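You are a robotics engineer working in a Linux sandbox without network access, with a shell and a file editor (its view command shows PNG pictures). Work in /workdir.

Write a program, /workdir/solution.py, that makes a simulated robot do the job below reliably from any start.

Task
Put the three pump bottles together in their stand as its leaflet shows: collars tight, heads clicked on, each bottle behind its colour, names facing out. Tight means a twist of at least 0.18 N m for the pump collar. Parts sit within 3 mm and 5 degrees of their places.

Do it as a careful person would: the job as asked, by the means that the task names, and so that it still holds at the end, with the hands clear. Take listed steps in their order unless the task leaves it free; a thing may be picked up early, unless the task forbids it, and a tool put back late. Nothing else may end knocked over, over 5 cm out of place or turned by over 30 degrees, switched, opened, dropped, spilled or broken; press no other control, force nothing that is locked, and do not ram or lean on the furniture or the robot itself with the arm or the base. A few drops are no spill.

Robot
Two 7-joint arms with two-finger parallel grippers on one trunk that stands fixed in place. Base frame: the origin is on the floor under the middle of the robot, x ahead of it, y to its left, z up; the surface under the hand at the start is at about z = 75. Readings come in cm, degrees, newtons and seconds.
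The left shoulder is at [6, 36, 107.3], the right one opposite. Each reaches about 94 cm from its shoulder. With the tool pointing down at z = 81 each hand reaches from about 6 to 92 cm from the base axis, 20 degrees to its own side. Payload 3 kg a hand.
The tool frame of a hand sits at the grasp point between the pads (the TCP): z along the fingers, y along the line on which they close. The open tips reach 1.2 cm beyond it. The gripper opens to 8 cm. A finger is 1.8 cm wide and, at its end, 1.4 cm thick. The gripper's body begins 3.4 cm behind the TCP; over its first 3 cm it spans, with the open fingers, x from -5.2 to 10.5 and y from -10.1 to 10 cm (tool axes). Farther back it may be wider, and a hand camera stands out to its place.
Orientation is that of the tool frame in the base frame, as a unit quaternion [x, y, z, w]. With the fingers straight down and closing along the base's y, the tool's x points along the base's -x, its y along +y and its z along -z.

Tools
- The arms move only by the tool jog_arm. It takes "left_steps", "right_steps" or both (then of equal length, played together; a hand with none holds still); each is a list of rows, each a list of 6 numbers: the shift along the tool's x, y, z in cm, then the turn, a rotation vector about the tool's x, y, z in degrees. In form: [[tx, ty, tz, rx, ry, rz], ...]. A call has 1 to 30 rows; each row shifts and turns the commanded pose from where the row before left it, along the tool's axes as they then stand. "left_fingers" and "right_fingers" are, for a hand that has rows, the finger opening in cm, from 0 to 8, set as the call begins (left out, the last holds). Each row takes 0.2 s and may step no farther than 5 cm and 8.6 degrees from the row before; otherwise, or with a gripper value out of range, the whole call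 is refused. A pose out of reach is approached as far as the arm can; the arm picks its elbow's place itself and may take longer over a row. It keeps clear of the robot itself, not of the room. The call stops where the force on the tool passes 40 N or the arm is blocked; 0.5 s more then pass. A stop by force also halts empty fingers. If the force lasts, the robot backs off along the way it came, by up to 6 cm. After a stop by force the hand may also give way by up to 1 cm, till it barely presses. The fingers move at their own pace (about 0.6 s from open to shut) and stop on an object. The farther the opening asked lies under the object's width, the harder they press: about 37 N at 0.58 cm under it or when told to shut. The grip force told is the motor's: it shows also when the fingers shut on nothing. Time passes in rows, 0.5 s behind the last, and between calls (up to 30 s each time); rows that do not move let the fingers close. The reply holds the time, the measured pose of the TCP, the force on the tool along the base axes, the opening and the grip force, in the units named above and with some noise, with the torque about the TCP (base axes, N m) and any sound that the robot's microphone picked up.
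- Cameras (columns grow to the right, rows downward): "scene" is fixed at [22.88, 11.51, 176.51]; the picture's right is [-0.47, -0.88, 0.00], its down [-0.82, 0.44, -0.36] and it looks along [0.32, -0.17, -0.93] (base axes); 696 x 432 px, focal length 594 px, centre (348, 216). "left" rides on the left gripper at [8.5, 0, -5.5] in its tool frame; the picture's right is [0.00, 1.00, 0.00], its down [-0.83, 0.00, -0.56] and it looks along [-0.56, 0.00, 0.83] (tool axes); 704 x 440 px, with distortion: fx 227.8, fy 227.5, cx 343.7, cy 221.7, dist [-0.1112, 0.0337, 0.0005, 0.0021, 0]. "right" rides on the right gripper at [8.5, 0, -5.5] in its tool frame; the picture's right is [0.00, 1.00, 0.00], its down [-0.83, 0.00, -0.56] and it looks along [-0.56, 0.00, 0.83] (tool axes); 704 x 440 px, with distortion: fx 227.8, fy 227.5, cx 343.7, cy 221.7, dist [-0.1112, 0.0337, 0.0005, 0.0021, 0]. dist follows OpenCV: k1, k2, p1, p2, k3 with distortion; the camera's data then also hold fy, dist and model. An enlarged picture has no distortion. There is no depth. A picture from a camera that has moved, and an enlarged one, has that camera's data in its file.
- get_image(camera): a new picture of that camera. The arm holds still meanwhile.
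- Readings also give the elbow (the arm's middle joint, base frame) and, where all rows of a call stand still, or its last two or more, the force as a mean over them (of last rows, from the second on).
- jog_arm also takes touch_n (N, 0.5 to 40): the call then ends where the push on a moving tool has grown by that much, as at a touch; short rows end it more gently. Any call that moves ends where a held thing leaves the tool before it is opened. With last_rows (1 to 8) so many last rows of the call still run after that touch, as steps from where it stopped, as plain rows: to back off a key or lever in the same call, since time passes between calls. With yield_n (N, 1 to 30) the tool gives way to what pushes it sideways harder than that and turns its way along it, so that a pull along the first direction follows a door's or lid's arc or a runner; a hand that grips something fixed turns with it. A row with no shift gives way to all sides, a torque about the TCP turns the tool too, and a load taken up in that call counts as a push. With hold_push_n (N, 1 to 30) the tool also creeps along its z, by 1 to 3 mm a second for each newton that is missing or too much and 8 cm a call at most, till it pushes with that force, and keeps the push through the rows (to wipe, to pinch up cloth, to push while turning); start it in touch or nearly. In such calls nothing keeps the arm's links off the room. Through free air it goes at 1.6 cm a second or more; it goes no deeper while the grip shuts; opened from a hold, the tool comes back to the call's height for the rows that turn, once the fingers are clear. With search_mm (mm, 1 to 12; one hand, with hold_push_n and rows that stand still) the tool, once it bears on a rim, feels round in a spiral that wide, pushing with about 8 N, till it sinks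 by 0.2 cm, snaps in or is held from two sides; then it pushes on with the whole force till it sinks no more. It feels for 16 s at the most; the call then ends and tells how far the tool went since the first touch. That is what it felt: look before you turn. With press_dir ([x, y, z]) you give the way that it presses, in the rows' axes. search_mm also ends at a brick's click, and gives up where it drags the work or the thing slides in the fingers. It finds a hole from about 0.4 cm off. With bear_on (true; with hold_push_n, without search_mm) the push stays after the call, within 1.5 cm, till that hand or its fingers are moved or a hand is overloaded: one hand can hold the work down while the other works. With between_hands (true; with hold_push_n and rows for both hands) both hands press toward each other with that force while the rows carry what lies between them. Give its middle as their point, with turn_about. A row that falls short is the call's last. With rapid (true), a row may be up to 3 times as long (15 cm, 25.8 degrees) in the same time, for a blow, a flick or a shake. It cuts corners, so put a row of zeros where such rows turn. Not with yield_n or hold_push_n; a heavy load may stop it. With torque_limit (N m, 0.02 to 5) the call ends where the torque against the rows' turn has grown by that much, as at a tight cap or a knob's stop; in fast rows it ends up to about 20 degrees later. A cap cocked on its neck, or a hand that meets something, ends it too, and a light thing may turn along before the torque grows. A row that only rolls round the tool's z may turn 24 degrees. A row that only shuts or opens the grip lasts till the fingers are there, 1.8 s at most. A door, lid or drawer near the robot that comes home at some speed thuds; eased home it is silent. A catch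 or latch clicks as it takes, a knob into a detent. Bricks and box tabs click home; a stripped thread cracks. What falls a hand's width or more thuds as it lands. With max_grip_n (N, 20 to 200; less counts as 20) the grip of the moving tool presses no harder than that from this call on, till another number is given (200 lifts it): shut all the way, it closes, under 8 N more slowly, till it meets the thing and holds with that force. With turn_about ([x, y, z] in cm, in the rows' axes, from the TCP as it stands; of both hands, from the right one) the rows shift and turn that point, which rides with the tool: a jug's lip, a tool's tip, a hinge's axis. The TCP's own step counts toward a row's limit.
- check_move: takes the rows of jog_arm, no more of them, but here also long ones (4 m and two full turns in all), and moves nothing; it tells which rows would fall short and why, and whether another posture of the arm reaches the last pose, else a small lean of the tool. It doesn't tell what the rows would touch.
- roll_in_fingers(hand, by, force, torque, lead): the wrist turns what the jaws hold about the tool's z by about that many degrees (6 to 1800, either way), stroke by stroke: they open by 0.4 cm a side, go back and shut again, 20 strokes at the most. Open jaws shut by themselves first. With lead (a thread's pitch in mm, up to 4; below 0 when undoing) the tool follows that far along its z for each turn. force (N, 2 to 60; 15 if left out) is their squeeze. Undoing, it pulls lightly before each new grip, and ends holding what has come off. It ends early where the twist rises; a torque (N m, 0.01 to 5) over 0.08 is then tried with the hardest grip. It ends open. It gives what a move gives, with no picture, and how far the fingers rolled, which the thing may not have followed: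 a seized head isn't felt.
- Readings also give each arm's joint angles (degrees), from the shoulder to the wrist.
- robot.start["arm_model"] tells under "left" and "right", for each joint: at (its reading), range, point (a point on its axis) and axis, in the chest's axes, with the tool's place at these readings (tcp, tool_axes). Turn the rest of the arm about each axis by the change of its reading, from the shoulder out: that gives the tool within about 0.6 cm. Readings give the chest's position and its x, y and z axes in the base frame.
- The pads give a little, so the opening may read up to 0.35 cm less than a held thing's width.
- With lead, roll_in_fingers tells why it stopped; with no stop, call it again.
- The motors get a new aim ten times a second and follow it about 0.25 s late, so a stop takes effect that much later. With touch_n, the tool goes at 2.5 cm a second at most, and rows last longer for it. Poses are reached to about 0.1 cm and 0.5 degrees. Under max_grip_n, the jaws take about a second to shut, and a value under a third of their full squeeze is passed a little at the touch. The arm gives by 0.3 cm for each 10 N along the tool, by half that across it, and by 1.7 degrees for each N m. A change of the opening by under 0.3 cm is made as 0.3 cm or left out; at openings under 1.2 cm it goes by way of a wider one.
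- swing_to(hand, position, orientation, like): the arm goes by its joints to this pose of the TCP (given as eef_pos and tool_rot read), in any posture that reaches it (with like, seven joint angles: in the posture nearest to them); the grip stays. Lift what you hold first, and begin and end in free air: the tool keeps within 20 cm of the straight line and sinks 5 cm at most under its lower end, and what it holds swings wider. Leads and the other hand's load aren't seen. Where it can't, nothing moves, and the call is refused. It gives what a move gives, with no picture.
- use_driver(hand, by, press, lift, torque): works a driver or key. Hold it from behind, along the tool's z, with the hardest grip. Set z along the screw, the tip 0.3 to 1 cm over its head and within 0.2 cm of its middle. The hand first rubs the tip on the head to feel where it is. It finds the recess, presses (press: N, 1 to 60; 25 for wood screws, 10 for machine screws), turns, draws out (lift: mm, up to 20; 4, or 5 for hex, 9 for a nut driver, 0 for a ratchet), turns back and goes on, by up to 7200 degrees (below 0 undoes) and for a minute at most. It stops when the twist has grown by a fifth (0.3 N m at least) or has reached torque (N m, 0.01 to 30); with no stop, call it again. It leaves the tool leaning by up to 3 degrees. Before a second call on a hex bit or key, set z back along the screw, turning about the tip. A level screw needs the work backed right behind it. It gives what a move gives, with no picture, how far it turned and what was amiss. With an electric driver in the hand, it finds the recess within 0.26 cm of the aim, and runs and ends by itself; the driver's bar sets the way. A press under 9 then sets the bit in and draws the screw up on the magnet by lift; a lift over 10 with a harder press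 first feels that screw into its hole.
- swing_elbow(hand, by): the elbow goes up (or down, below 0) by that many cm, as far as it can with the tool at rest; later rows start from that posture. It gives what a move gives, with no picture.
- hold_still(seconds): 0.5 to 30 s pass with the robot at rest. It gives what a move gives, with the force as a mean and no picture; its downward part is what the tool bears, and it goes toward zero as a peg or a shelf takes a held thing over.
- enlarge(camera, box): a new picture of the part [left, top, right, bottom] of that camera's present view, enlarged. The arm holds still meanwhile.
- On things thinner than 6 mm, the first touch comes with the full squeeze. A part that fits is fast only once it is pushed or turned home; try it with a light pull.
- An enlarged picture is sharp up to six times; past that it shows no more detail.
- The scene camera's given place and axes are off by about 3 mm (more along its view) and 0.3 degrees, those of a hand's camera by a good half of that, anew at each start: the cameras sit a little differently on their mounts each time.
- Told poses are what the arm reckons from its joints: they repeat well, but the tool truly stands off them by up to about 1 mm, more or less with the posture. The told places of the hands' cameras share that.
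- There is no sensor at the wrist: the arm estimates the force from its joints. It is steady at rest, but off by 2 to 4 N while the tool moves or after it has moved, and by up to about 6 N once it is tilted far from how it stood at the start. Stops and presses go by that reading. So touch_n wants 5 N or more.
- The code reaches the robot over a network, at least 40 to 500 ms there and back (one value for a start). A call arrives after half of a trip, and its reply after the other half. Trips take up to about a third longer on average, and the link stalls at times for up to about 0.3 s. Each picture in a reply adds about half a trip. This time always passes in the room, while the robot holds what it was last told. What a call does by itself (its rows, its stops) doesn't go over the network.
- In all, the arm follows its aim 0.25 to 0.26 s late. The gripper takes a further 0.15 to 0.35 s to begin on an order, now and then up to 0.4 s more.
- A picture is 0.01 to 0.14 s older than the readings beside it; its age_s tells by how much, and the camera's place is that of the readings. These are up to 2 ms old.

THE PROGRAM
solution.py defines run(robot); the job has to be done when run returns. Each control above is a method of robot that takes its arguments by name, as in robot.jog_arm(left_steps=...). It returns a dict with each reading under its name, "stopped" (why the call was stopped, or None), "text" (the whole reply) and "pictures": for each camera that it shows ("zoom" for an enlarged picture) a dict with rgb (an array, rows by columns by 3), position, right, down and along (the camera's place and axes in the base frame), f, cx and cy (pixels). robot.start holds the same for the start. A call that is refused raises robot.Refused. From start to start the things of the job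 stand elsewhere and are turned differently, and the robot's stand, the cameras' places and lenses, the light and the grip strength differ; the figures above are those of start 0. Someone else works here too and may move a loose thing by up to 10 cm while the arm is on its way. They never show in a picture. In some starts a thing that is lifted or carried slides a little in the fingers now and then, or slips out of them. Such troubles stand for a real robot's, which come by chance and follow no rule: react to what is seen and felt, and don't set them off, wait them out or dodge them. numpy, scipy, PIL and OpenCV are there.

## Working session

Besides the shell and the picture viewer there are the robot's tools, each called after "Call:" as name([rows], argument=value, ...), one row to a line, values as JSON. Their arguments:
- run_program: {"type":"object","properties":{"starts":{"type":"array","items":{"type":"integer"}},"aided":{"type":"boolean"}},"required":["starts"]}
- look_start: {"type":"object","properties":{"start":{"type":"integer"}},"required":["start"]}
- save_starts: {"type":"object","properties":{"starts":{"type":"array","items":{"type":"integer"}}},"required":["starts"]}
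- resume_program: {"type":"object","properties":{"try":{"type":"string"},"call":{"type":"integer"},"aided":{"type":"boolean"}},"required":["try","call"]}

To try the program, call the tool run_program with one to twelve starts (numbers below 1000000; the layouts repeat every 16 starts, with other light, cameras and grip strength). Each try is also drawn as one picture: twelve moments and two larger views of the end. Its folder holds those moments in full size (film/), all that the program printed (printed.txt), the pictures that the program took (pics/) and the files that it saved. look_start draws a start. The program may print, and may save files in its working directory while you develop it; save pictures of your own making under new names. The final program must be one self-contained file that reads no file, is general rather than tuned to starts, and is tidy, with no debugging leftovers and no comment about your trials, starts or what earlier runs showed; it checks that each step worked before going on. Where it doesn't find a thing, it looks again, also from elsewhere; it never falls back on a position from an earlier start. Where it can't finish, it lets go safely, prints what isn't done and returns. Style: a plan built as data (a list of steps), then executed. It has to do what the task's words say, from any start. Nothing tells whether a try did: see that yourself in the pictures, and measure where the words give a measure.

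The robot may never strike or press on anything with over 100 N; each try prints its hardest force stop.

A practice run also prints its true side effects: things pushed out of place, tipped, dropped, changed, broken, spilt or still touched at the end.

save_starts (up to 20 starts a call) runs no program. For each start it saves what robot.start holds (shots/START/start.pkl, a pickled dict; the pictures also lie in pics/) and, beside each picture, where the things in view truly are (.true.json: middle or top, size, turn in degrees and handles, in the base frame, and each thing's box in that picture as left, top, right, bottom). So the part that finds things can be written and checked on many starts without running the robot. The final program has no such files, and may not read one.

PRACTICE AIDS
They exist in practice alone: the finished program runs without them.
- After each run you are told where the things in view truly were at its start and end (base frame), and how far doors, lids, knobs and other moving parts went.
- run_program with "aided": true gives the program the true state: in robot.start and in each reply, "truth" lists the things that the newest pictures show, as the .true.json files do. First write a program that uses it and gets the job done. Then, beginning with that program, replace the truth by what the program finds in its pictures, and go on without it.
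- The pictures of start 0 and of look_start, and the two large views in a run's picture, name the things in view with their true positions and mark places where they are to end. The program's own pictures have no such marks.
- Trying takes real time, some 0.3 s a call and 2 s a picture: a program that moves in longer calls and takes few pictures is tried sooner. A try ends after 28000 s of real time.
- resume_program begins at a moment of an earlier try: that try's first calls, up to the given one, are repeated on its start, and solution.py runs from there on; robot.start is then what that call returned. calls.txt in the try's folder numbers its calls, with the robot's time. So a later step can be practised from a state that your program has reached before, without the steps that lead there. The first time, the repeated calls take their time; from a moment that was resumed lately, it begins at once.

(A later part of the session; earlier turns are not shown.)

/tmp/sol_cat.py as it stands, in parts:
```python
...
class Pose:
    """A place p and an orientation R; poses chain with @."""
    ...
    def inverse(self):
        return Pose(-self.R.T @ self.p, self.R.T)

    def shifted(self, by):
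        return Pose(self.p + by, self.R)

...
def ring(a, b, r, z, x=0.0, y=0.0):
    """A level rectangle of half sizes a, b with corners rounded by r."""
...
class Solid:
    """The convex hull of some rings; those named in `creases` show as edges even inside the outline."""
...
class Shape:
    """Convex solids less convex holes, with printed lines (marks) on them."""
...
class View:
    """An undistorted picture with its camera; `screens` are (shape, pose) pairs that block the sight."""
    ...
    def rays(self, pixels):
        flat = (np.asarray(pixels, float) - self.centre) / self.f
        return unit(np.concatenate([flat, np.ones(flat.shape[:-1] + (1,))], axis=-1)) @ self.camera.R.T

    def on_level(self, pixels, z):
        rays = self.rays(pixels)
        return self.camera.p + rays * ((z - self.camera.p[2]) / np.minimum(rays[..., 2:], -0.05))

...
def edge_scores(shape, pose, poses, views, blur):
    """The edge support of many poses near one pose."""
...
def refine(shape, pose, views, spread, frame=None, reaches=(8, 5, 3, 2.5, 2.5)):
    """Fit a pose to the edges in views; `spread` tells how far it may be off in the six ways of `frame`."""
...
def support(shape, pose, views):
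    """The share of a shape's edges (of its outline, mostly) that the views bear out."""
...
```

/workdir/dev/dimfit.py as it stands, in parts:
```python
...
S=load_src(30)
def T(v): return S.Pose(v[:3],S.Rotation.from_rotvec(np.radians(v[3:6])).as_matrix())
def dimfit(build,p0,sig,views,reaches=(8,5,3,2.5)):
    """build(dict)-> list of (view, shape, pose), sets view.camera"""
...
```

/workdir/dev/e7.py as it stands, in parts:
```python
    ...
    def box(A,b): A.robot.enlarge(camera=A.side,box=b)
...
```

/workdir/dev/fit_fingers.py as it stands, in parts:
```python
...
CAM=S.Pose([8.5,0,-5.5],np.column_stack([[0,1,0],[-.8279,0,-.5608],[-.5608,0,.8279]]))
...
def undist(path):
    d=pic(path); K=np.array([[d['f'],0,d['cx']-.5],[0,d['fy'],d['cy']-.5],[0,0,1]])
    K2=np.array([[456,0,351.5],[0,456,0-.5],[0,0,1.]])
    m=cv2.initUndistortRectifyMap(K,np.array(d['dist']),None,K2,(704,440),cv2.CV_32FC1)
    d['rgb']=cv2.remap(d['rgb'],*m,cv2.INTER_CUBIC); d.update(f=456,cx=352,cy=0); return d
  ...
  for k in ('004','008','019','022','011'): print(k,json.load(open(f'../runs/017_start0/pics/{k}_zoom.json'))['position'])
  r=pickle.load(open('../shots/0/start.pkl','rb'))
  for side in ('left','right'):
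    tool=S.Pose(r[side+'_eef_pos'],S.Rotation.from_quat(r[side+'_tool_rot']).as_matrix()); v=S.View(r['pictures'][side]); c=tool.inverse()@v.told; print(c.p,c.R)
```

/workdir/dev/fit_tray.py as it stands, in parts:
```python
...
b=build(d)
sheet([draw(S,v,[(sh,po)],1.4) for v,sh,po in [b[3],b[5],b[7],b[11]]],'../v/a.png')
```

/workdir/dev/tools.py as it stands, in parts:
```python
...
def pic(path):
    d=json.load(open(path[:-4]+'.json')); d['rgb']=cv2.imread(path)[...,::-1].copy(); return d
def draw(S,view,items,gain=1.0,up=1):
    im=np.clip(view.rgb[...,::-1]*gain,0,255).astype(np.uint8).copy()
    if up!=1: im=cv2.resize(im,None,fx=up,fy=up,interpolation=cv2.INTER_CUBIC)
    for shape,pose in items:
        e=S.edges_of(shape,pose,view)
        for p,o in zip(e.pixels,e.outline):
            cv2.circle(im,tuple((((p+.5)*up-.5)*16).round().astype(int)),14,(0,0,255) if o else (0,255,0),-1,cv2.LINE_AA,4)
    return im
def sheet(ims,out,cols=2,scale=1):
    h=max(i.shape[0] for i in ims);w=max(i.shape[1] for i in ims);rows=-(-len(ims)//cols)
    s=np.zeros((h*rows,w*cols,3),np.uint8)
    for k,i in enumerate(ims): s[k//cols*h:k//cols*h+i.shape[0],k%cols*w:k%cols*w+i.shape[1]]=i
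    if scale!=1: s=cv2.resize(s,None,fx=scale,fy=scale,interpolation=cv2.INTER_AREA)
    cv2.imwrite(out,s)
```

View /workdir/v/a.png

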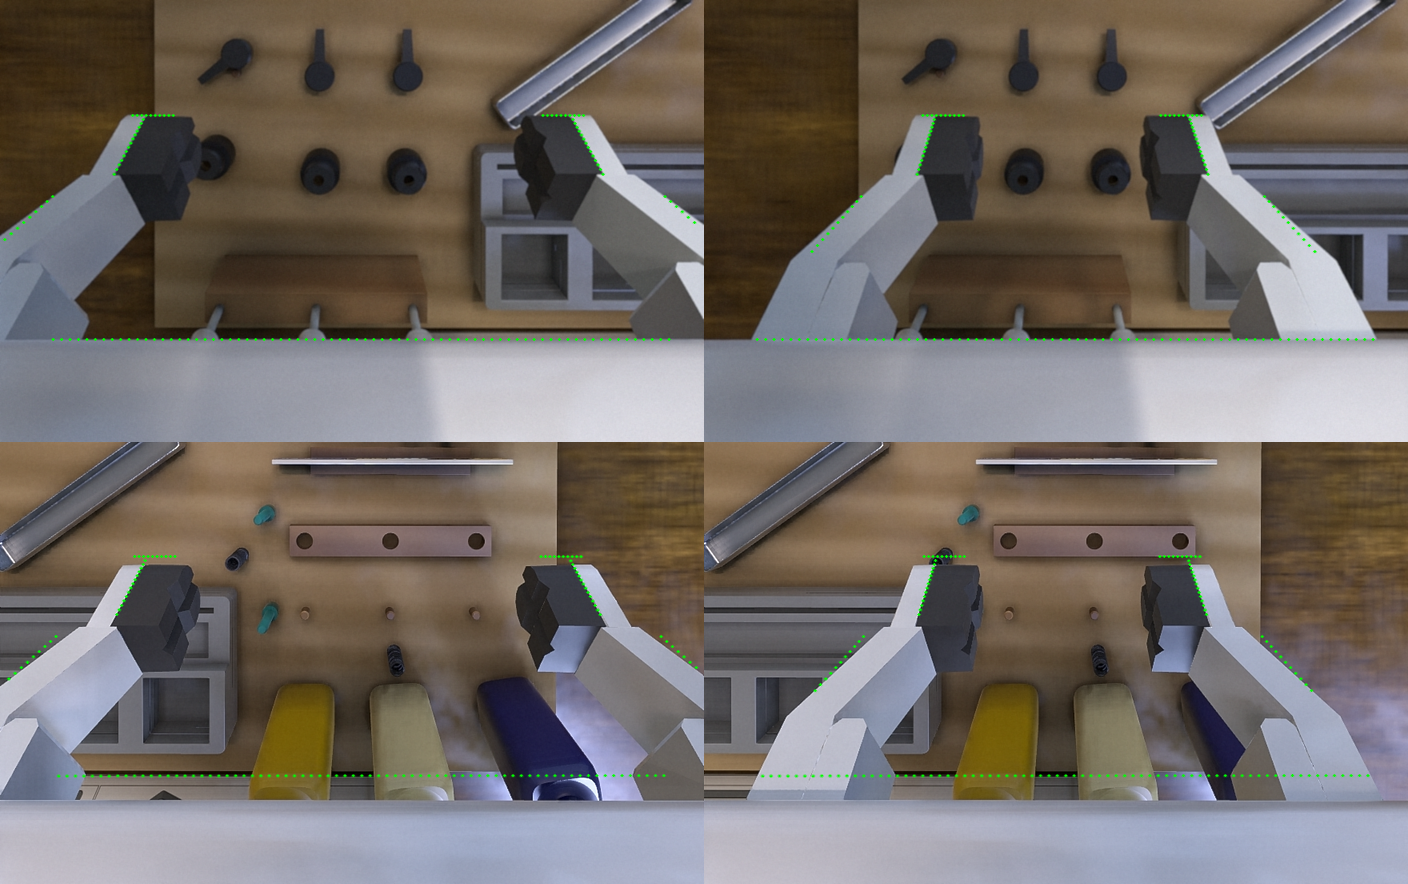

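```bash
cd /workdir/dev && cat > fit_fingers2.py <<'EOF'
from fit_fingers import *
import itertools
R=S.Rotation
def toolpose(r,side): return S.Pose(r[side+'_eef_pos'],R.from_quat(r[side+'_tool_rot']).as_matrix())
def fingers(d,h):
    m=[]
    for s in (1,-1):
        m+=[np.array([[d['xf'],s*(h+d['a']),-.4],[d['xf'],s*(h+d['a']),1.0]]),
            np.array([[d['xf'],s*(h+.15),d['zt']],[d['xf'],s*(h+1.3),d['zt']]])]
    m+=[np.array([[d['xp'],-2,d['zp']],[d['xp'],2,d['zp']]])]
    return S.Shape([],marks=m)
def cal(sh,v,told,rot=.001):
    v.camera=told; g=np.arange(-.48,.5,.04)
    poses=[S.Pose(told.R@q) for q in itertools.product(g,g,g)]
    po=poses[S.edge_scores(sh,S.Pose(),poses,[v],2.0).argmax()]
    po=S.refine(sh,po,[v],np.array([.3,.3,.3,rot,rot,.3]),frame=told,reaches=(5,3,2.5,2.5))
    return po.inverse()@told,S.support(sh,po,[v])
r0=pickle.load(open('../shots/0/start.pkl','rb'))
mount={s:toolpose(r0,s).inverse()@S.View(r0['pictures'][s]).told for s in ('left','right')}
V=[(S.View(pic(f'../runs/017_start0/pics/{k}_zoom.png')),s,w) for k,s,w in (('004','right',8),('008','right',3.99),('019','left',8),('022','left',3.99))]
p0=dict(xf=.87,a=.95,zt=1.17,xp=1.9,zp=-3.37,**{s+str(k):0 for s in ('left','right') for k in range(6)})
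for v,s,w in V[::2]:
    c,q=cal(fingers(p0,4),v,mount[s]); e=mount[s].inverse()@c; print(e.p,q)
    for k in range(3): p0[s+str(k)]=e.p[k]
sig={k:.15 for k in p0}; sig['xp']=.001
def build(d):
    out=[]
    for v,s,w in V:
        v.camera=mount[s]@T([d[s+str(k)] for k in range(6)]); out.append((v,fingers(d,w/2),S.Pose()))
    return out
d=dimfit(build,p0,sig,None,(6,4,3,2.5))
sheet([draw(S,v,[(sh,po)],1) for v,sh,po in build(d)],'../v/a.png')
sh=fingers(d,4); rows=[]
for k in range(16):
    r=pickle.load(open(f'../shots/{k}/start.pkl','rb'))
    for s in ('left','right'):
        v=S.View(undist(f'../shots/{k}/pics/000_{s}.png')); tool=toolpose(r,s); told=tool.inverse()@v.told
        true,q=cal(sh,v,told); a=CAM.inverse()@told; b=CAM.inverse()@true
        rows.append([*a.p,R.from_matrix(a.R).as_rotvec(degrees=True)[2],*b.p,R.from_matrix(b.R).as_rotvec(degrees=True)[2],q])
rows=np.array(rows); print(rows[:12]); 
for sl in (rows[0::2],rows[1::2]):
  print(sl.mean(0)); print(sl.std(0)); e=sl[:,4:8]-sl[:,:4]; print('err',e.mean(0),e.std(0))
EOF
python3 fit_fingers2.py
```

```text
[-0.165 -0.029  0.016] 0.9747124609476949
[-0.05  -0.215  0.221] 0.975122721753949
reach 6 n 342 median 0.248
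reach 4 n 342 median 0.214
reach 3 n 340 median 0.187
reach 2.5 n 339 median 0.175
xf=0.870(0.089) a=0.950(0.021) zt=1.169(0.080) xp=1.900(0.001) zp=-3.369(0.078) left0=-0.038(0.027) left1=-0.215(0.082) left2=0.222(0.083) left3=0.001(0.142) left4=-0.048(0.127) left5=-0.021(0.098) right0=-0.154(0.028) right1=-0.030(0.081) right2=0.016(0.084) right3=0.003(0.142) right4=-0.030(0.133) right5=0.012(0.101)
[[-0.077  0.039  0.05  -0.069 -0.137 -0.173  0.279 -0.116  0.935]
 [ 0.06  -0.022  0.138 -0.017 -0.097 -0.06   0.16   0.028  0.931]
 [-0.04   0.03   0.045  0.074  0.046 -0.221  0.263  0.021  0.804]
 [ 0.064 -0.006  0.205 -0.027 -0.151 -0.33   0.4    0.111  0.977]
 [-0.1    0.016  0.047  0.025 -0.075 -0.161  0.177 -0.05   0.965]
 [ 0.007 -0.011  0.178 -0.043  0.046 -0.177  0.286  0.075  0.977]
 [ 0.05  -0.058 -0.039  0.008  0.004  0.075  0.251 -0.157  0.776]
 [-0.01  -0.136  0.041  0.03  -0.059 -0.033  0.055  0.012  0.978]
 [-0.007 -0.099 -0.034 -0.038  0.089 -0.059  0.241 -0.035  0.862]
 [-0.076 -0.134  0.127 -0.06   0.147 -0.227  0.202  0.054  0.914]
 [-0.04  -0.097 -0.017  0.009 -0.063 -0.077  0.539 -0.094  0.821]
 [-0.07  -0.07   0.085  0.001 -0.19  -0.159  0.105 -0.119  0.923]]
[-0.009 -0.033  0.008 -0.016 -0.004 -0.145  0.235 -0.029  0.877]
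[0.047 0.049 0.036 0.051 0.074 0.09  0.164 0.06  0.076]
err [ 0.004 -0.112  0.227 -0.013] [0.084 0.121 0.18  0.078]
[-0.004 -0.091  0.093 -0.014 -0.003 -0.147  0.105 -0.02   0.959]
[0.054 0.047 0.053 0.056 0.099 0.079 0.189 0.094 0.021]
err [ 0.001 -0.056  0.013 -0.006] [0.104 0.1   0.178 0.11 ]
```

View /workdir/v/a.png

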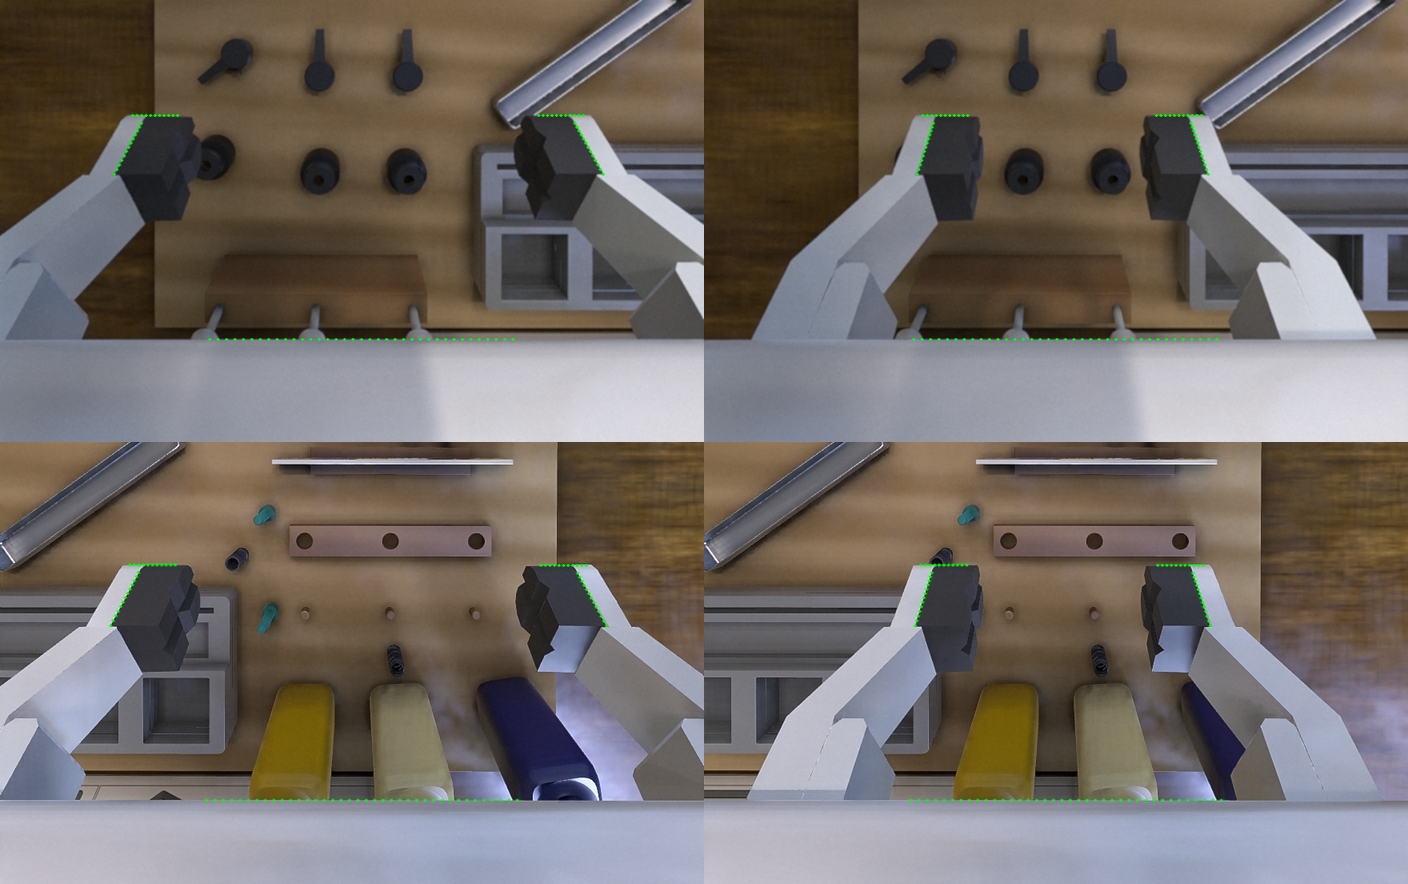

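```bash
cd /workdir && python3 - <<'EOF'
import cv2,numpy as np
ks='037 039 044 053 055 058 092 099 105 107 110 113'.split()
ims=[]
for k in ks:
    im=cv2.imread(f'runs/017_start0/pics/{k}_zoom.png').astype(np.float32)
    im=(255*(im/255)**.7).astype(np.uint8)
    ims.append(im[:,132:572] if k not in('039',) else im[:,200:640])
cv2.imwrite('v/a.png',np.vstack([np.hstack(ims[i:i+4]) for i in (0,4,8)]))
EOF
```

```text
(no output)
```

View /workdir/v/a.png

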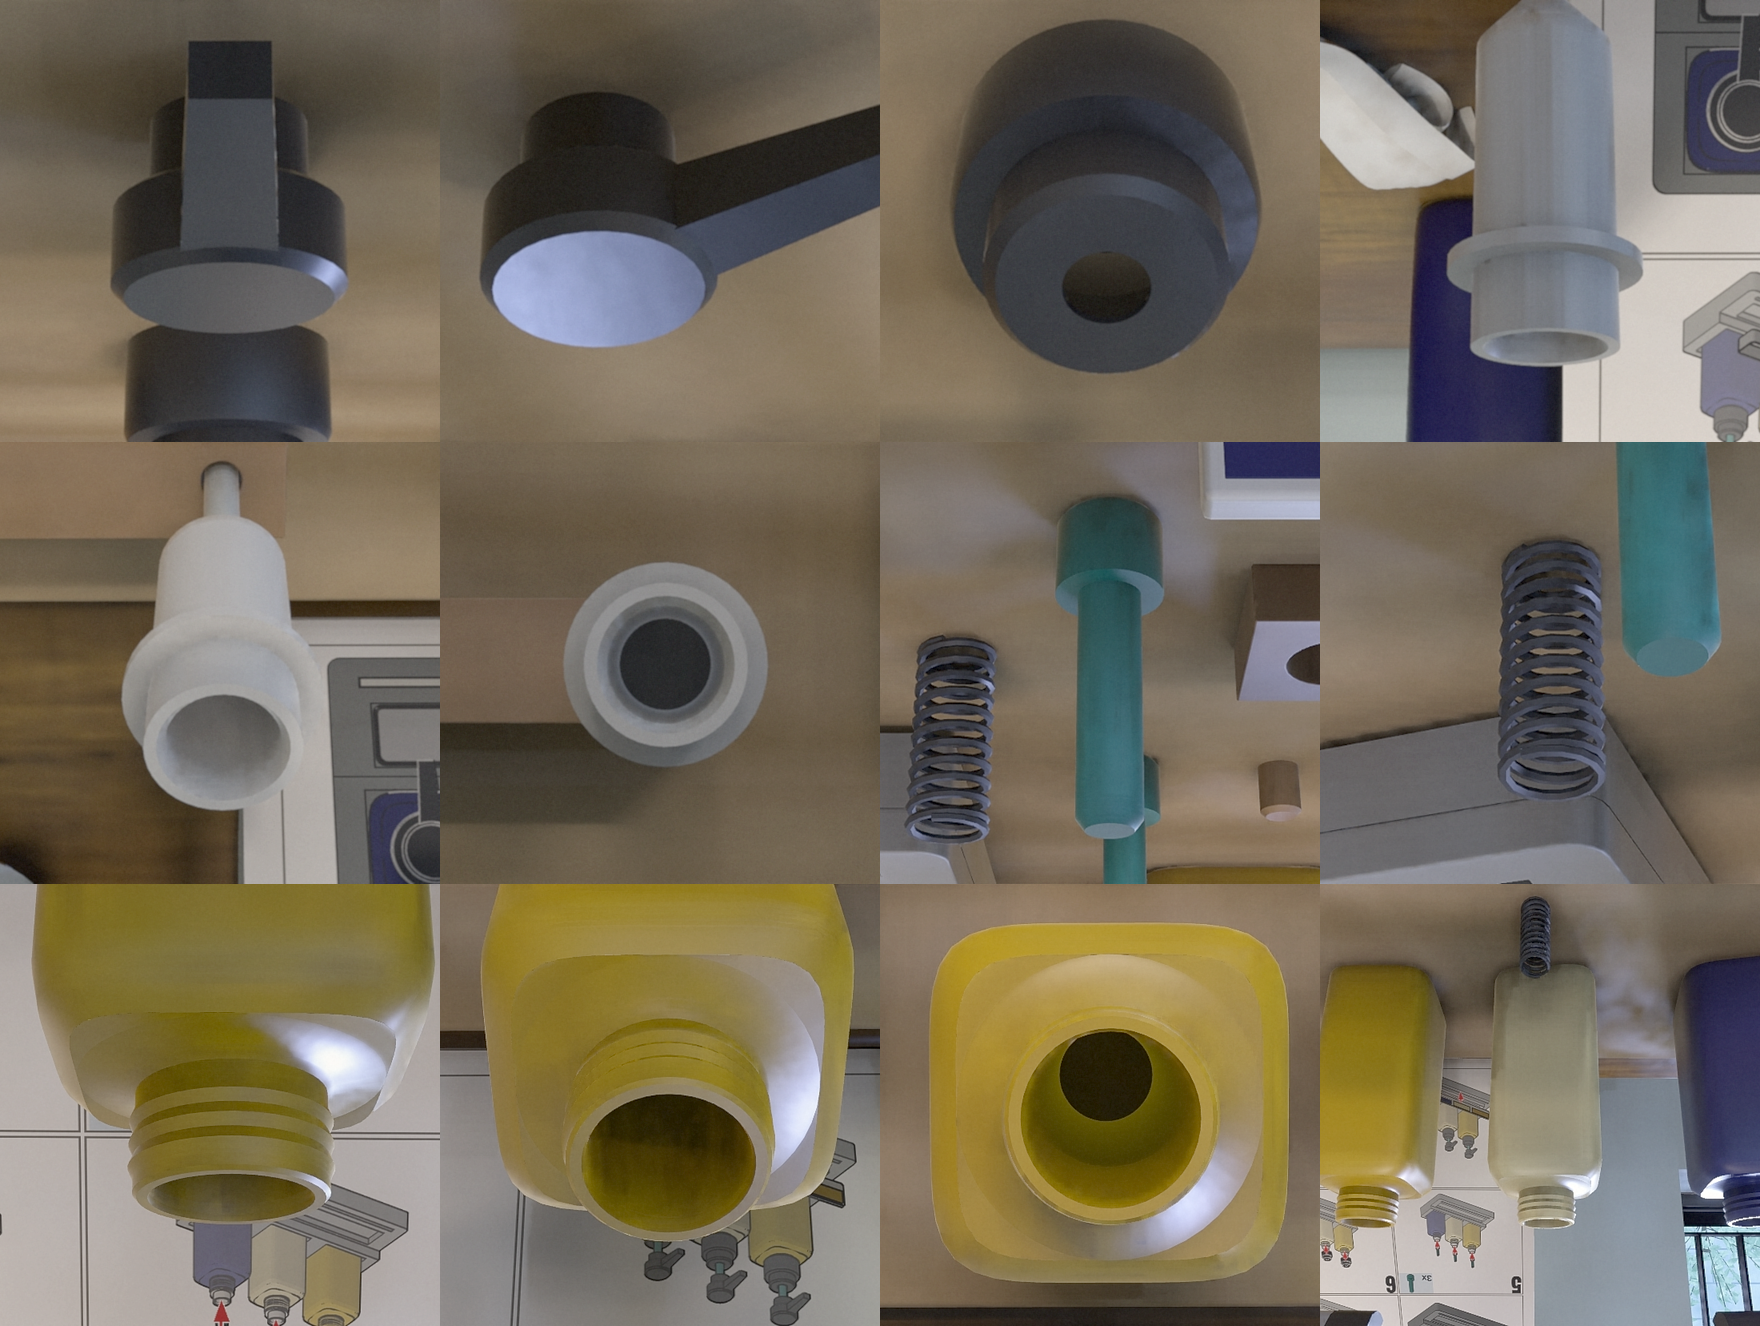

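```bash
cd /workdir/dev && cat > fit_parts.py <<'EOF'
from dimfit import *
import sys
ERR=dict(l=[-.038,-.215,.222,0,0,0],r=[-.154,-.03,.016,0,0,0])
L=S.lathe;ring=S.ring
def rect(x,w,z0,z1): return np.array([[x,w,z1],[x,-w,z1],[x,-w,z0],[x,w,z0]],float)
def head(d): return S.Shape([L((d['rs'],0),(d['rs'],d['z1']),creases=[]),L((d['rd'],d['z1']),(d['rd'],d['z2']),(d['rt'],d['z3']),creases=[0,2]),
    S.Solid(rect(-1.1,d['w0'],d['b0'],d['t0']),rect(-d['len'],d['w1'],d['b1'],d['t1']),creases=[1])])
def collar(d): return S.Shape([L((d['r0'],0),(d['r0'],d['z1']),creases=[1]),L((d['r1'],d['z1']),(d['r1'],d['z2']),(d['r2'],d['z3']),creases=[1])],[L((d['rh'],0),(d['rh'],d['z3']),creases=[1])])
def chamber(d): return S.Shape([L((d['rt'],4.5),(d['rt'],d['z0']),creases=[]),L((d['rt'],d['z0']),(d['rb'],d['z1']),(d['rb'],d['z4']),creases=[2]),L((d['rf'],d['z2']),(d['rf'],d['z3']),creases=[1])],[L((d['rh'],8.4),(d['rh'],d['z4']),creases=[1])])
def piston(d): return S.Shape([L((d['r0'],0),(d['r0'],d['z1']),creases=[1]),L((d['r1'],d['z1']),(d['r1'],d['z2']),(d['r2'],d['z3']),creases=[])])
def spring(d): return S.Shape([L((d['r0'],0),(d['r0'],d['z1']),creases=[])])
def bottle(d): return S.Shape([S.Solid(ring(2.4,2.4,d['rc'],0),ring(d['a'],d['a'],d['rc'],.3),ring(d['a'],d['a'],d['rc'],d['z1']),ring(d['a2'],d['a2'],d['rc2'],d['z2']),creases=[3]),L((d['rn'],d['z2']),(d['rn'],d['z4']-.25),(d['rt'],d['z4']),creases=[2])],[L((d['rh'],5),(d['rh'],d['z4']),creases=[1])])
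P=dict(head=(head,'r',['034','037','039','042'],[48.45,-26.5],dict(rs=.9,z1=1,rd=1.3,z2=1.95,rt=1.15,z3=2.1,w0=.5,w1=.38,b0=1.15,t0=1.95,b1=1.1,t1=1.65,len=4.)),
 collar=(collar,'r',['044'],[57,-26.5],dict(r0=1.75,z1=1.8,r1=1.3,z2=2.65,r2=1.18,z3=2.8,rh=.46)),
 chamber=(chamber,'r',['053','055','058'],[66.05,-26.5],dict(rt=.3,z0=7.2,rb=.95,z1=8,z2=11.4,z3=11.6,rf=1.3,z4=12.6,rh=.77)),
 piston=(piston,'l',['090','092','095'],[48.1,5.2],dict(r0=.7,z1=1,r1=.4,z2=4.05,r2=.28,z3=4.2)),
 spring=(spring,'l',['097','099','102'],[51.9,2.8],dict(r0=.6,z1=3)),
 bottle=(bottle,'l',['105','107','110'],[66,8.5],dict(a=2.6,rc=1.1,z1=9.6,a2=2.1,rc2=.9,z2=10.7,rn=1.35,rt=1.25,z4=12.4,rh=1.05)))
ims=[]
for name in sys.argv[1:]:
    f,s,ks,xy,p0=P[name]; print(name)
    V=[S.View(pic(f'../runs/017_start0/pics/{k}_zoom.png')) for k in ks]
    sig={k:.1 for k in p0}; p0=dict(p0,x=xy[0],y=xy[1],z=76.2,yaw=0); sig.update(x=.2,y=.2,z=.2,yaw=2)
    for k in dict(head=['z3'],collar=['z3','r0'],chamber=['z4'],piston=['z3'],bottle=['z4']).get(name,[]): sig[k]=.02
    for i,v in enumerate(V):
        v.camera=v.told@T(ERR[s]); g=np.arange(-.4,.41,.04); po=T([*xy,76.2,0,0,0]); ps=[po.shifted(v.camera.R@[a,b,0]) for a in g for b in g]
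        e=v.camera.R.T@(po.p-ps[S.edge_scores(f(p0),po,ps,[v],2.0).argmax()].p)
        for k in range(3): p0[f'e{i}{k}']=e[k]; sig[f'e{i}{k}']=.05
    def build(d):
        sh=f(d);po=T([d['x'],d['y'],d['z'],0,0,d['yaw']])
        for i,v in enumerate(V): v.camera=v.told@T(ERR[s])@S.Pose([d[f'e{i}{k}'] for k in range(3)])
        return [(v,sh,po) for v in V]
    d=dimfit(build,p0,sig,None,(12,8,6,4,3,2.5))
    ims+=[draw(S,v,[(sh,po)],1.5)[:,152:552] for v,sh,po in build(d)]
sheet(ims,'../v/a.png',4)
EOF
python3 fit_parts.py head collar chamber piston spring bottle | grep -v "^reach [1-9][0-9]* "
```

```text
head
reach 2.5 n 1288 median 0.258
rs=0.863(0.006) z1=1.100(0.008) rd=1.281(0.002) z2=1.941(0.008) rt=1.138(0.002) z3=2.095(0.006) w0=0.496(0.004) w1=0.343(0.004) b0=1.159(0.013) t0=1.982(0.012) b1=1.191(0.008) t1=1.736(0.008) len=3.945(0.010) x=48.449(0.007) y=-26.504(0.004) z=76.217(0.008) yaw=0.158(0.056) e00=0.045(0.004) e01=0.110(0.006) e02=-0.026(0.028) e10=0.032(0.004) e11=0.202(0.007) e12=-0.007(0.012) e20=0.140(0.007) e21=0.157(0.006) e22=0.007(0.026) e30=0.029(0.005) e31=-0.035(0.008) e32=0.027(0.028)
collar
reach 2.5 n 437 median 0.366
r0=1.736(0.009) z1=1.746(0.019) r1=1.304(0.006) z2=2.628(0.013) r2=1.164(0.013) z3=2.800(0.010) rh=0.465(0.005) x=57.117(0.034) y=-26.482(0.012) z=76.082(0.045) yaw=0.640(1.364) e00=0.004(0.012) e01=0.169(0.009) e02=-0.018(0.032)
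chamber
reach 2.5 n 893 median 0.146
rt=0.300(0.007) z0=7.289(0.078) rb=0.964(0.003) z1=8.230(0.025) z2=11.386(0.014) z3=11.590(0.014) rf=1.293(0.004) z4=12.582(0.012) rh=0.808(0.004) x=66.069(0.013) y=-26.506(0.014) z=76.195(0.007) yaw=-0.002(0.103) e00=0.005(0.015) e01=0.147(0.013) e02=-0.022(0.034) e10=0.010(0.014) e11=0.106(0.009) e12=-0.027(0.030) e20=0.039(0.015) e21=0.009(0.013) e22=0.014(0.036)
piston
reach 2.5 n 529 median 0.213
r0=0.681(0.003) z1=1.088(0.012) r1=0.397(0.003) z2=4.030(0.021) r2=0.279(0.020) z3=4.189(0.013) x=48.145(0.027) y=5.209(0.021) z=76.120(0.039) yaw=-0.119(1.802) e00=-0.042(0.021) e01=0.122(0.023) e02=0.001(0.043) e10=-0.041(0.021) e11=0.126(0.030) e12=-0.030(0.039) e20=-0.018(0.021) e21=0.114(0.027) e22=0.007(0.047)
spring
reach 2.5 n 318 median 0.56
r0=0.611(0.003) z1=2.781(0.019) x=51.930(0.031) y=2.787(0.022) z=76.276(0.054) yaw=-0.305(1.859) e00=-0.042(0.022) e01=0.158(0.026) e02=0.021(0.044) e10=-0.037(0.022) e11=0.244(0.036) e12=-0.027(0.045) e20=-0.053(0.023) e21=0.093(0.032) e22=-0.003(0.047)
bottle
reach 2.5 n 1414 median 0.47
a=2.555(0.008) rc=1.176(0.021) z1=9.908(0.029) a2=2.070(0.006) rc2=0.938(0.019) z2=10.711(0.019) rn=1.340(0.005) rt=1.235(0.004) z4=12.391(0.017) rh=1.085(0.004) x=66.010(0.019) y=8.494(0.017) z=76.195(0.009) yaw=-0.125(0.151) e00=-0.061(0.018) e01=0.226(0.016) e02=-0.024(0.034) e10=-0.064(0.018) e11=0.132(0.014) e12=-0.010(0.032) e20=-0.065(0.017) e21=0.076(0.018) e22=0.019(0.032)
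```

View /workdir/v/a.png

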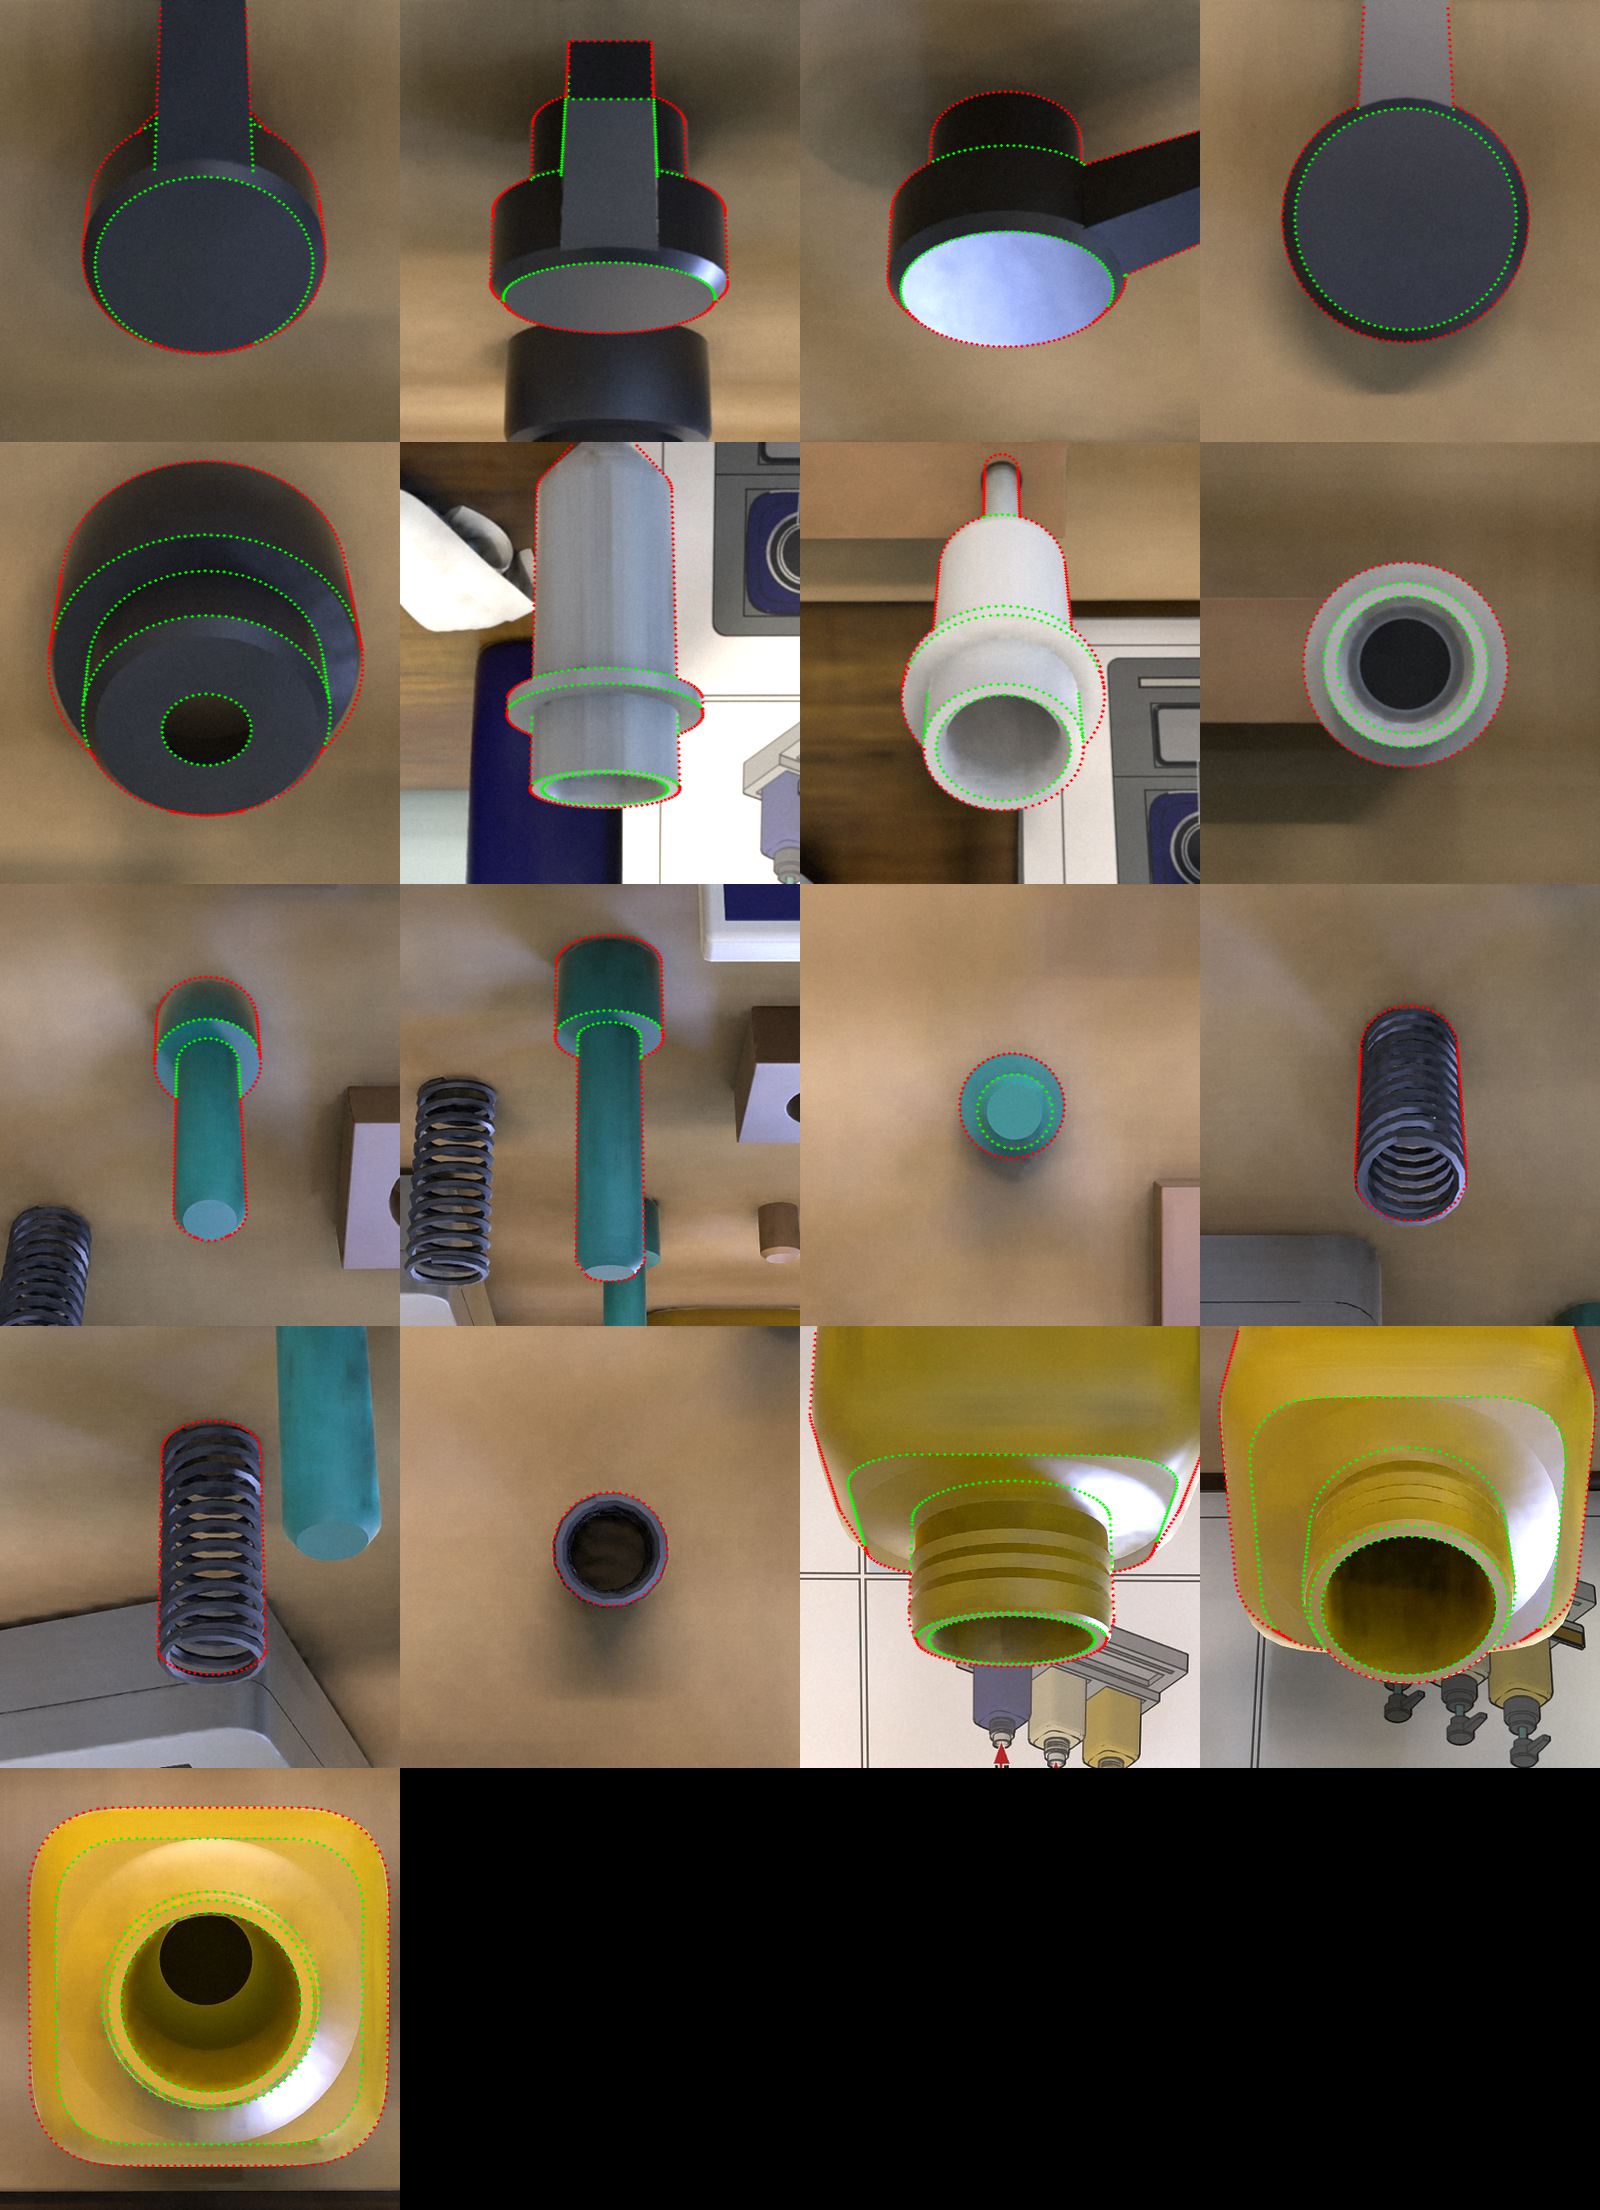

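```bash
cd /workdir && python3 - <<'EOF'
import cv2,numpy as np
ks='061 065 084 131 134 124'.split()
ims=[(255*(cv2.imread(f'runs/017_start0/pics/{k}_zoom.png')/255)**.75).astype(np.uint8) for k in ks]
cv2.imwrite('v/a.png',np.vstack([np.hstack(ims[i:i+2]) for i in (0,2,4)]))
EOF
```

```text
(no output)
```

View /workdir/v/a.png

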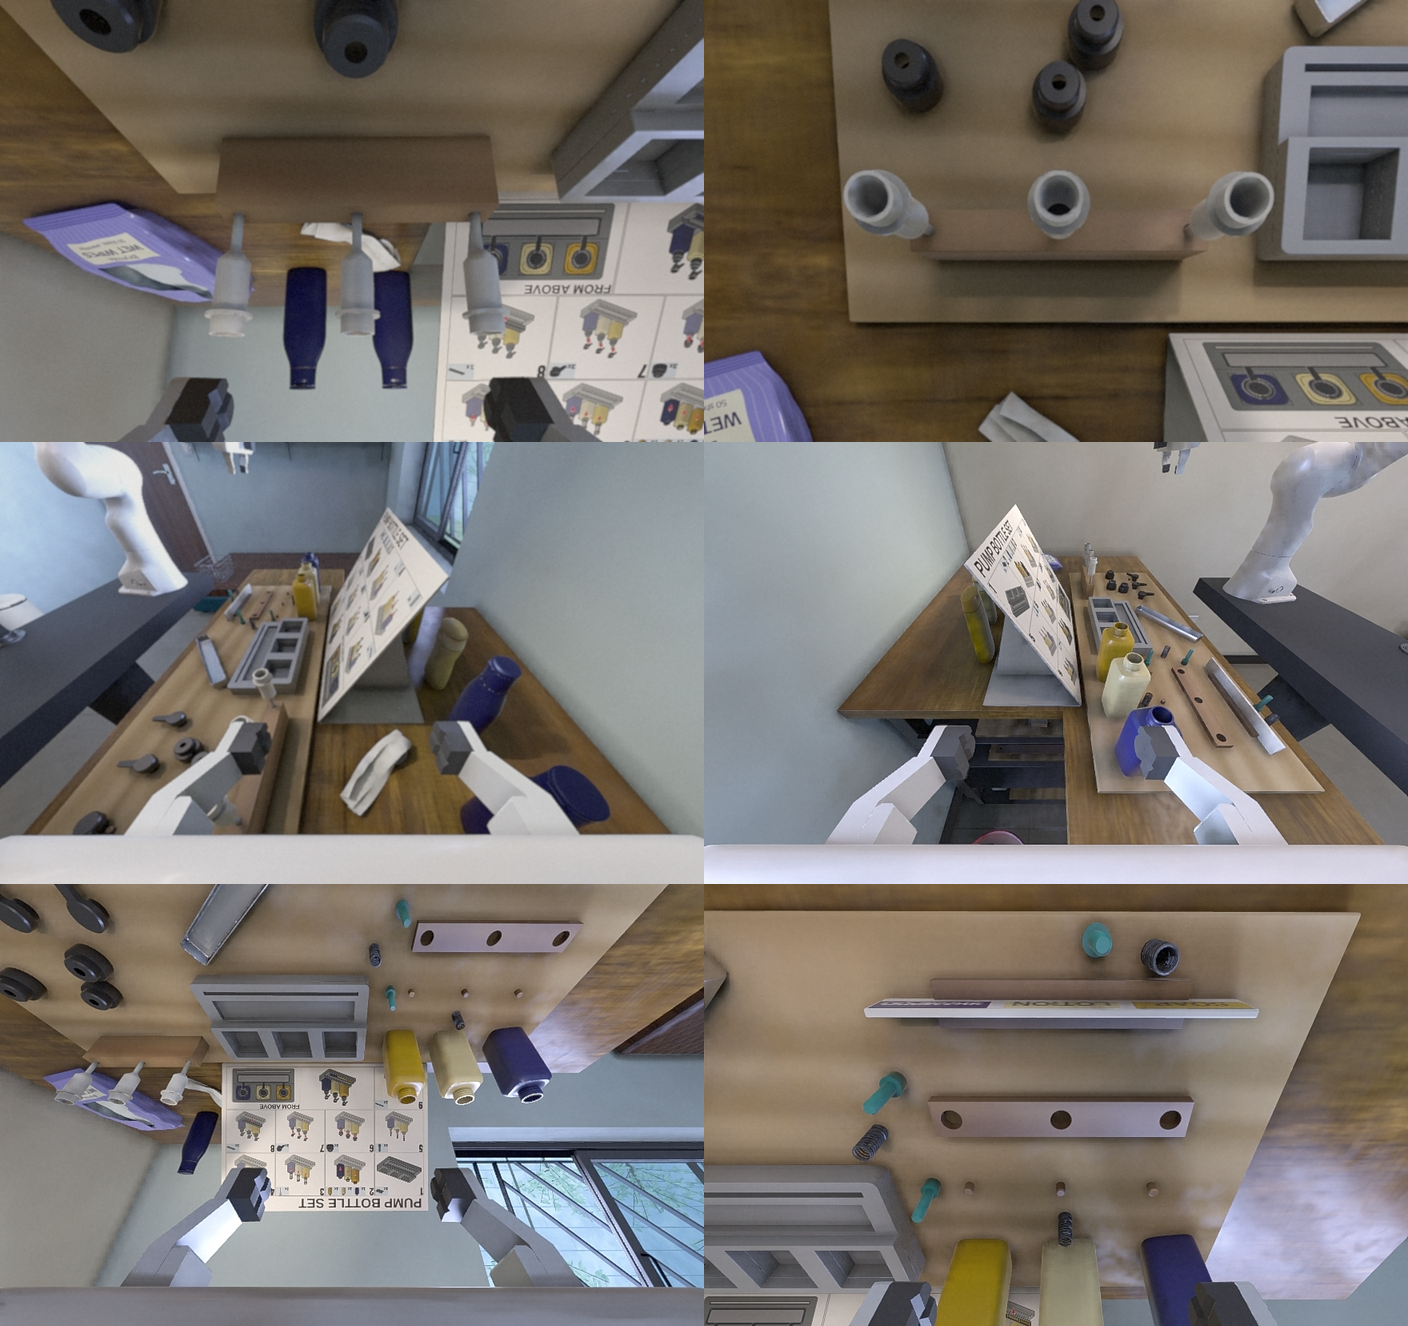

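```bash
cd /workdir/dev && cat > fit_board.py <<'EOF'
from dimfit import *
ERR=dict(l=[-.038,-.215,.222,0,0,0],r=[-.154,-.03,.016,0,0,0])
def V(k):
    s='r' if int(k)<=13 or 34<=int(k)<=86 else 'l'
    v=S.View(pic(f'../runs/017_start0/pics/{k}_zoom.png'),T(ERR[s])); v.camera=v.camera.shifted([0,0,.19 if s=='r' else .12]); return v
def tri(*obs):
    A=np.zeros((3,3));b=np.zeros(3)
    for k,px in obs:
        v=V(k);d=v.rays(px);M=np.eye(3)-np.outer(d,d);A+=M;b+=M@v.camera.p
    return np.linalg.solve(A,b)
print('leaf low right',tri(('134',(222,179)),('084',(319,279))), 'top right',tri(('084',(448,129)),('131',(312,63))),'top left',tri(('134',(428,327)),('131',(272,137)),('084',(389,66))))
print('board corners',V('124').on_level([(657,29)],76.2),V('065').on_level([(145,322)],76.2),V('131').on_level([(393,350),(620,350)],76.2),'table',V('131').on_level([(364,400),(680,390)],75),V('124').on_level([(704,388),(685,415)],75))
def board(d):
    s=[S.box(d['x0'],d['x1'],-d['W'],d['W'],-.02,0,creases=[1]),
       S.box(d['rx']-d['rw'],d['rx']+d['rw'],d['ry']-d['rl'],d['ry']+d['rl'],0,d['rh']),
       S.box(d['bx']-d['bw'],d['bx']+d['bw'],d['by']-d['bl'],d['by']+d['bl'],0,d['bh']),
       S.box(d['hx']-d['hw'],d['hx']+d['hw'],d['by']-d['hl'],d['by']+d['hl'],0,d['hh'])]
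    s+=[S.Solid(*[S.ring(d['pr'],d['pr'],d['pr'],z,d['px'],d['by']+k*d['pp']) for z in (0,d['ph'])],creases=[]) for k in(-1,0,1)]
    return S.Shape(s,[S.Solid(*[S.ring(d['hr'],d['hr'],d['hr'],z,d['bx'],d['by']+k*d['pp']) for z in (0,d['bh'])],creases=[1]) for k in(-1,0,1)])
p0=dict(x0=-27.4,x1=5.3,W=40,rx=0,rw=1.0,ry=-25,rl=8.6,rh=4.7,bx=-16,bw=1.25,by=25,bl=8.7,bh=.9,hx=-22.5,hw=1.5,hl=7,hh=.8,pr=.3,px=-9,pp=7.5,ph=.8,hr=.75)
views=[V(k) for k in '061 065 068 081 121 124 126 128'.split()]
sig={k:.3 for k in p0}
def build(d):
    sh=board(d); return [(v,sh,S.Pose([66,-9,76.2])) for v in views]
d=dimfit(build,p0,sig,None,(14,12,10,8,6,4,3))
sheet([draw(S,v,[(sh,po)],1.4) for v,sh,po in build(d)][0:7:2],'../v/a.png')
EOF
python3 fit_board.py
```

```text
leaf low right [ 72.598 -25.78   75.373] top right [ 87.329 -25.302 101.588] top left [ 87.17   16.13  100.964]
board corners [[39.49  30.933 76.2  ]] [[ 71.634 -48.959  76.2  ]] [[71.69  31.018 76.2  ]
 [39.723 30.94  76.2  ]] table [[75.966 36.292 75.   ]
 [34.758 35.215 75.   ]] [[70.431 55.058 75.   ]
 [75.847 56.362 75.   ]]
reach 14 n 2551 median 1.008
reach 12 n 2539 median 0.917
reach 10 n 2497 median 0.805
reach 8 n 2593 median 0.687
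reach 6 n 2644 median 0.68
reach 4 n 2563 median 0.563
reach 3 n 2396 median 0.543
x0=-26.516(0.010) x1=5.478(0.017) W=39.977(0.012) rx=-0.021(0.016) rw=1.194(0.015) ry=-24.993(0.035) rl=8.562(0.037) rh=5.022(0.028) bx=-15.560(0.011) bw=1.321(0.011) by=25.028(0.013) bl=8.143(0.013) bh=0.862(0.036) hx=-22.363(0.013) hw=1.290(0.013) hl=7.163(0.031) hh=0.359(0.052) pr=0.012(0.045) px=-8.753(0.064) pp=7.474(0.039) ph=0.800(0.300) hr=0.705(0.021)
```

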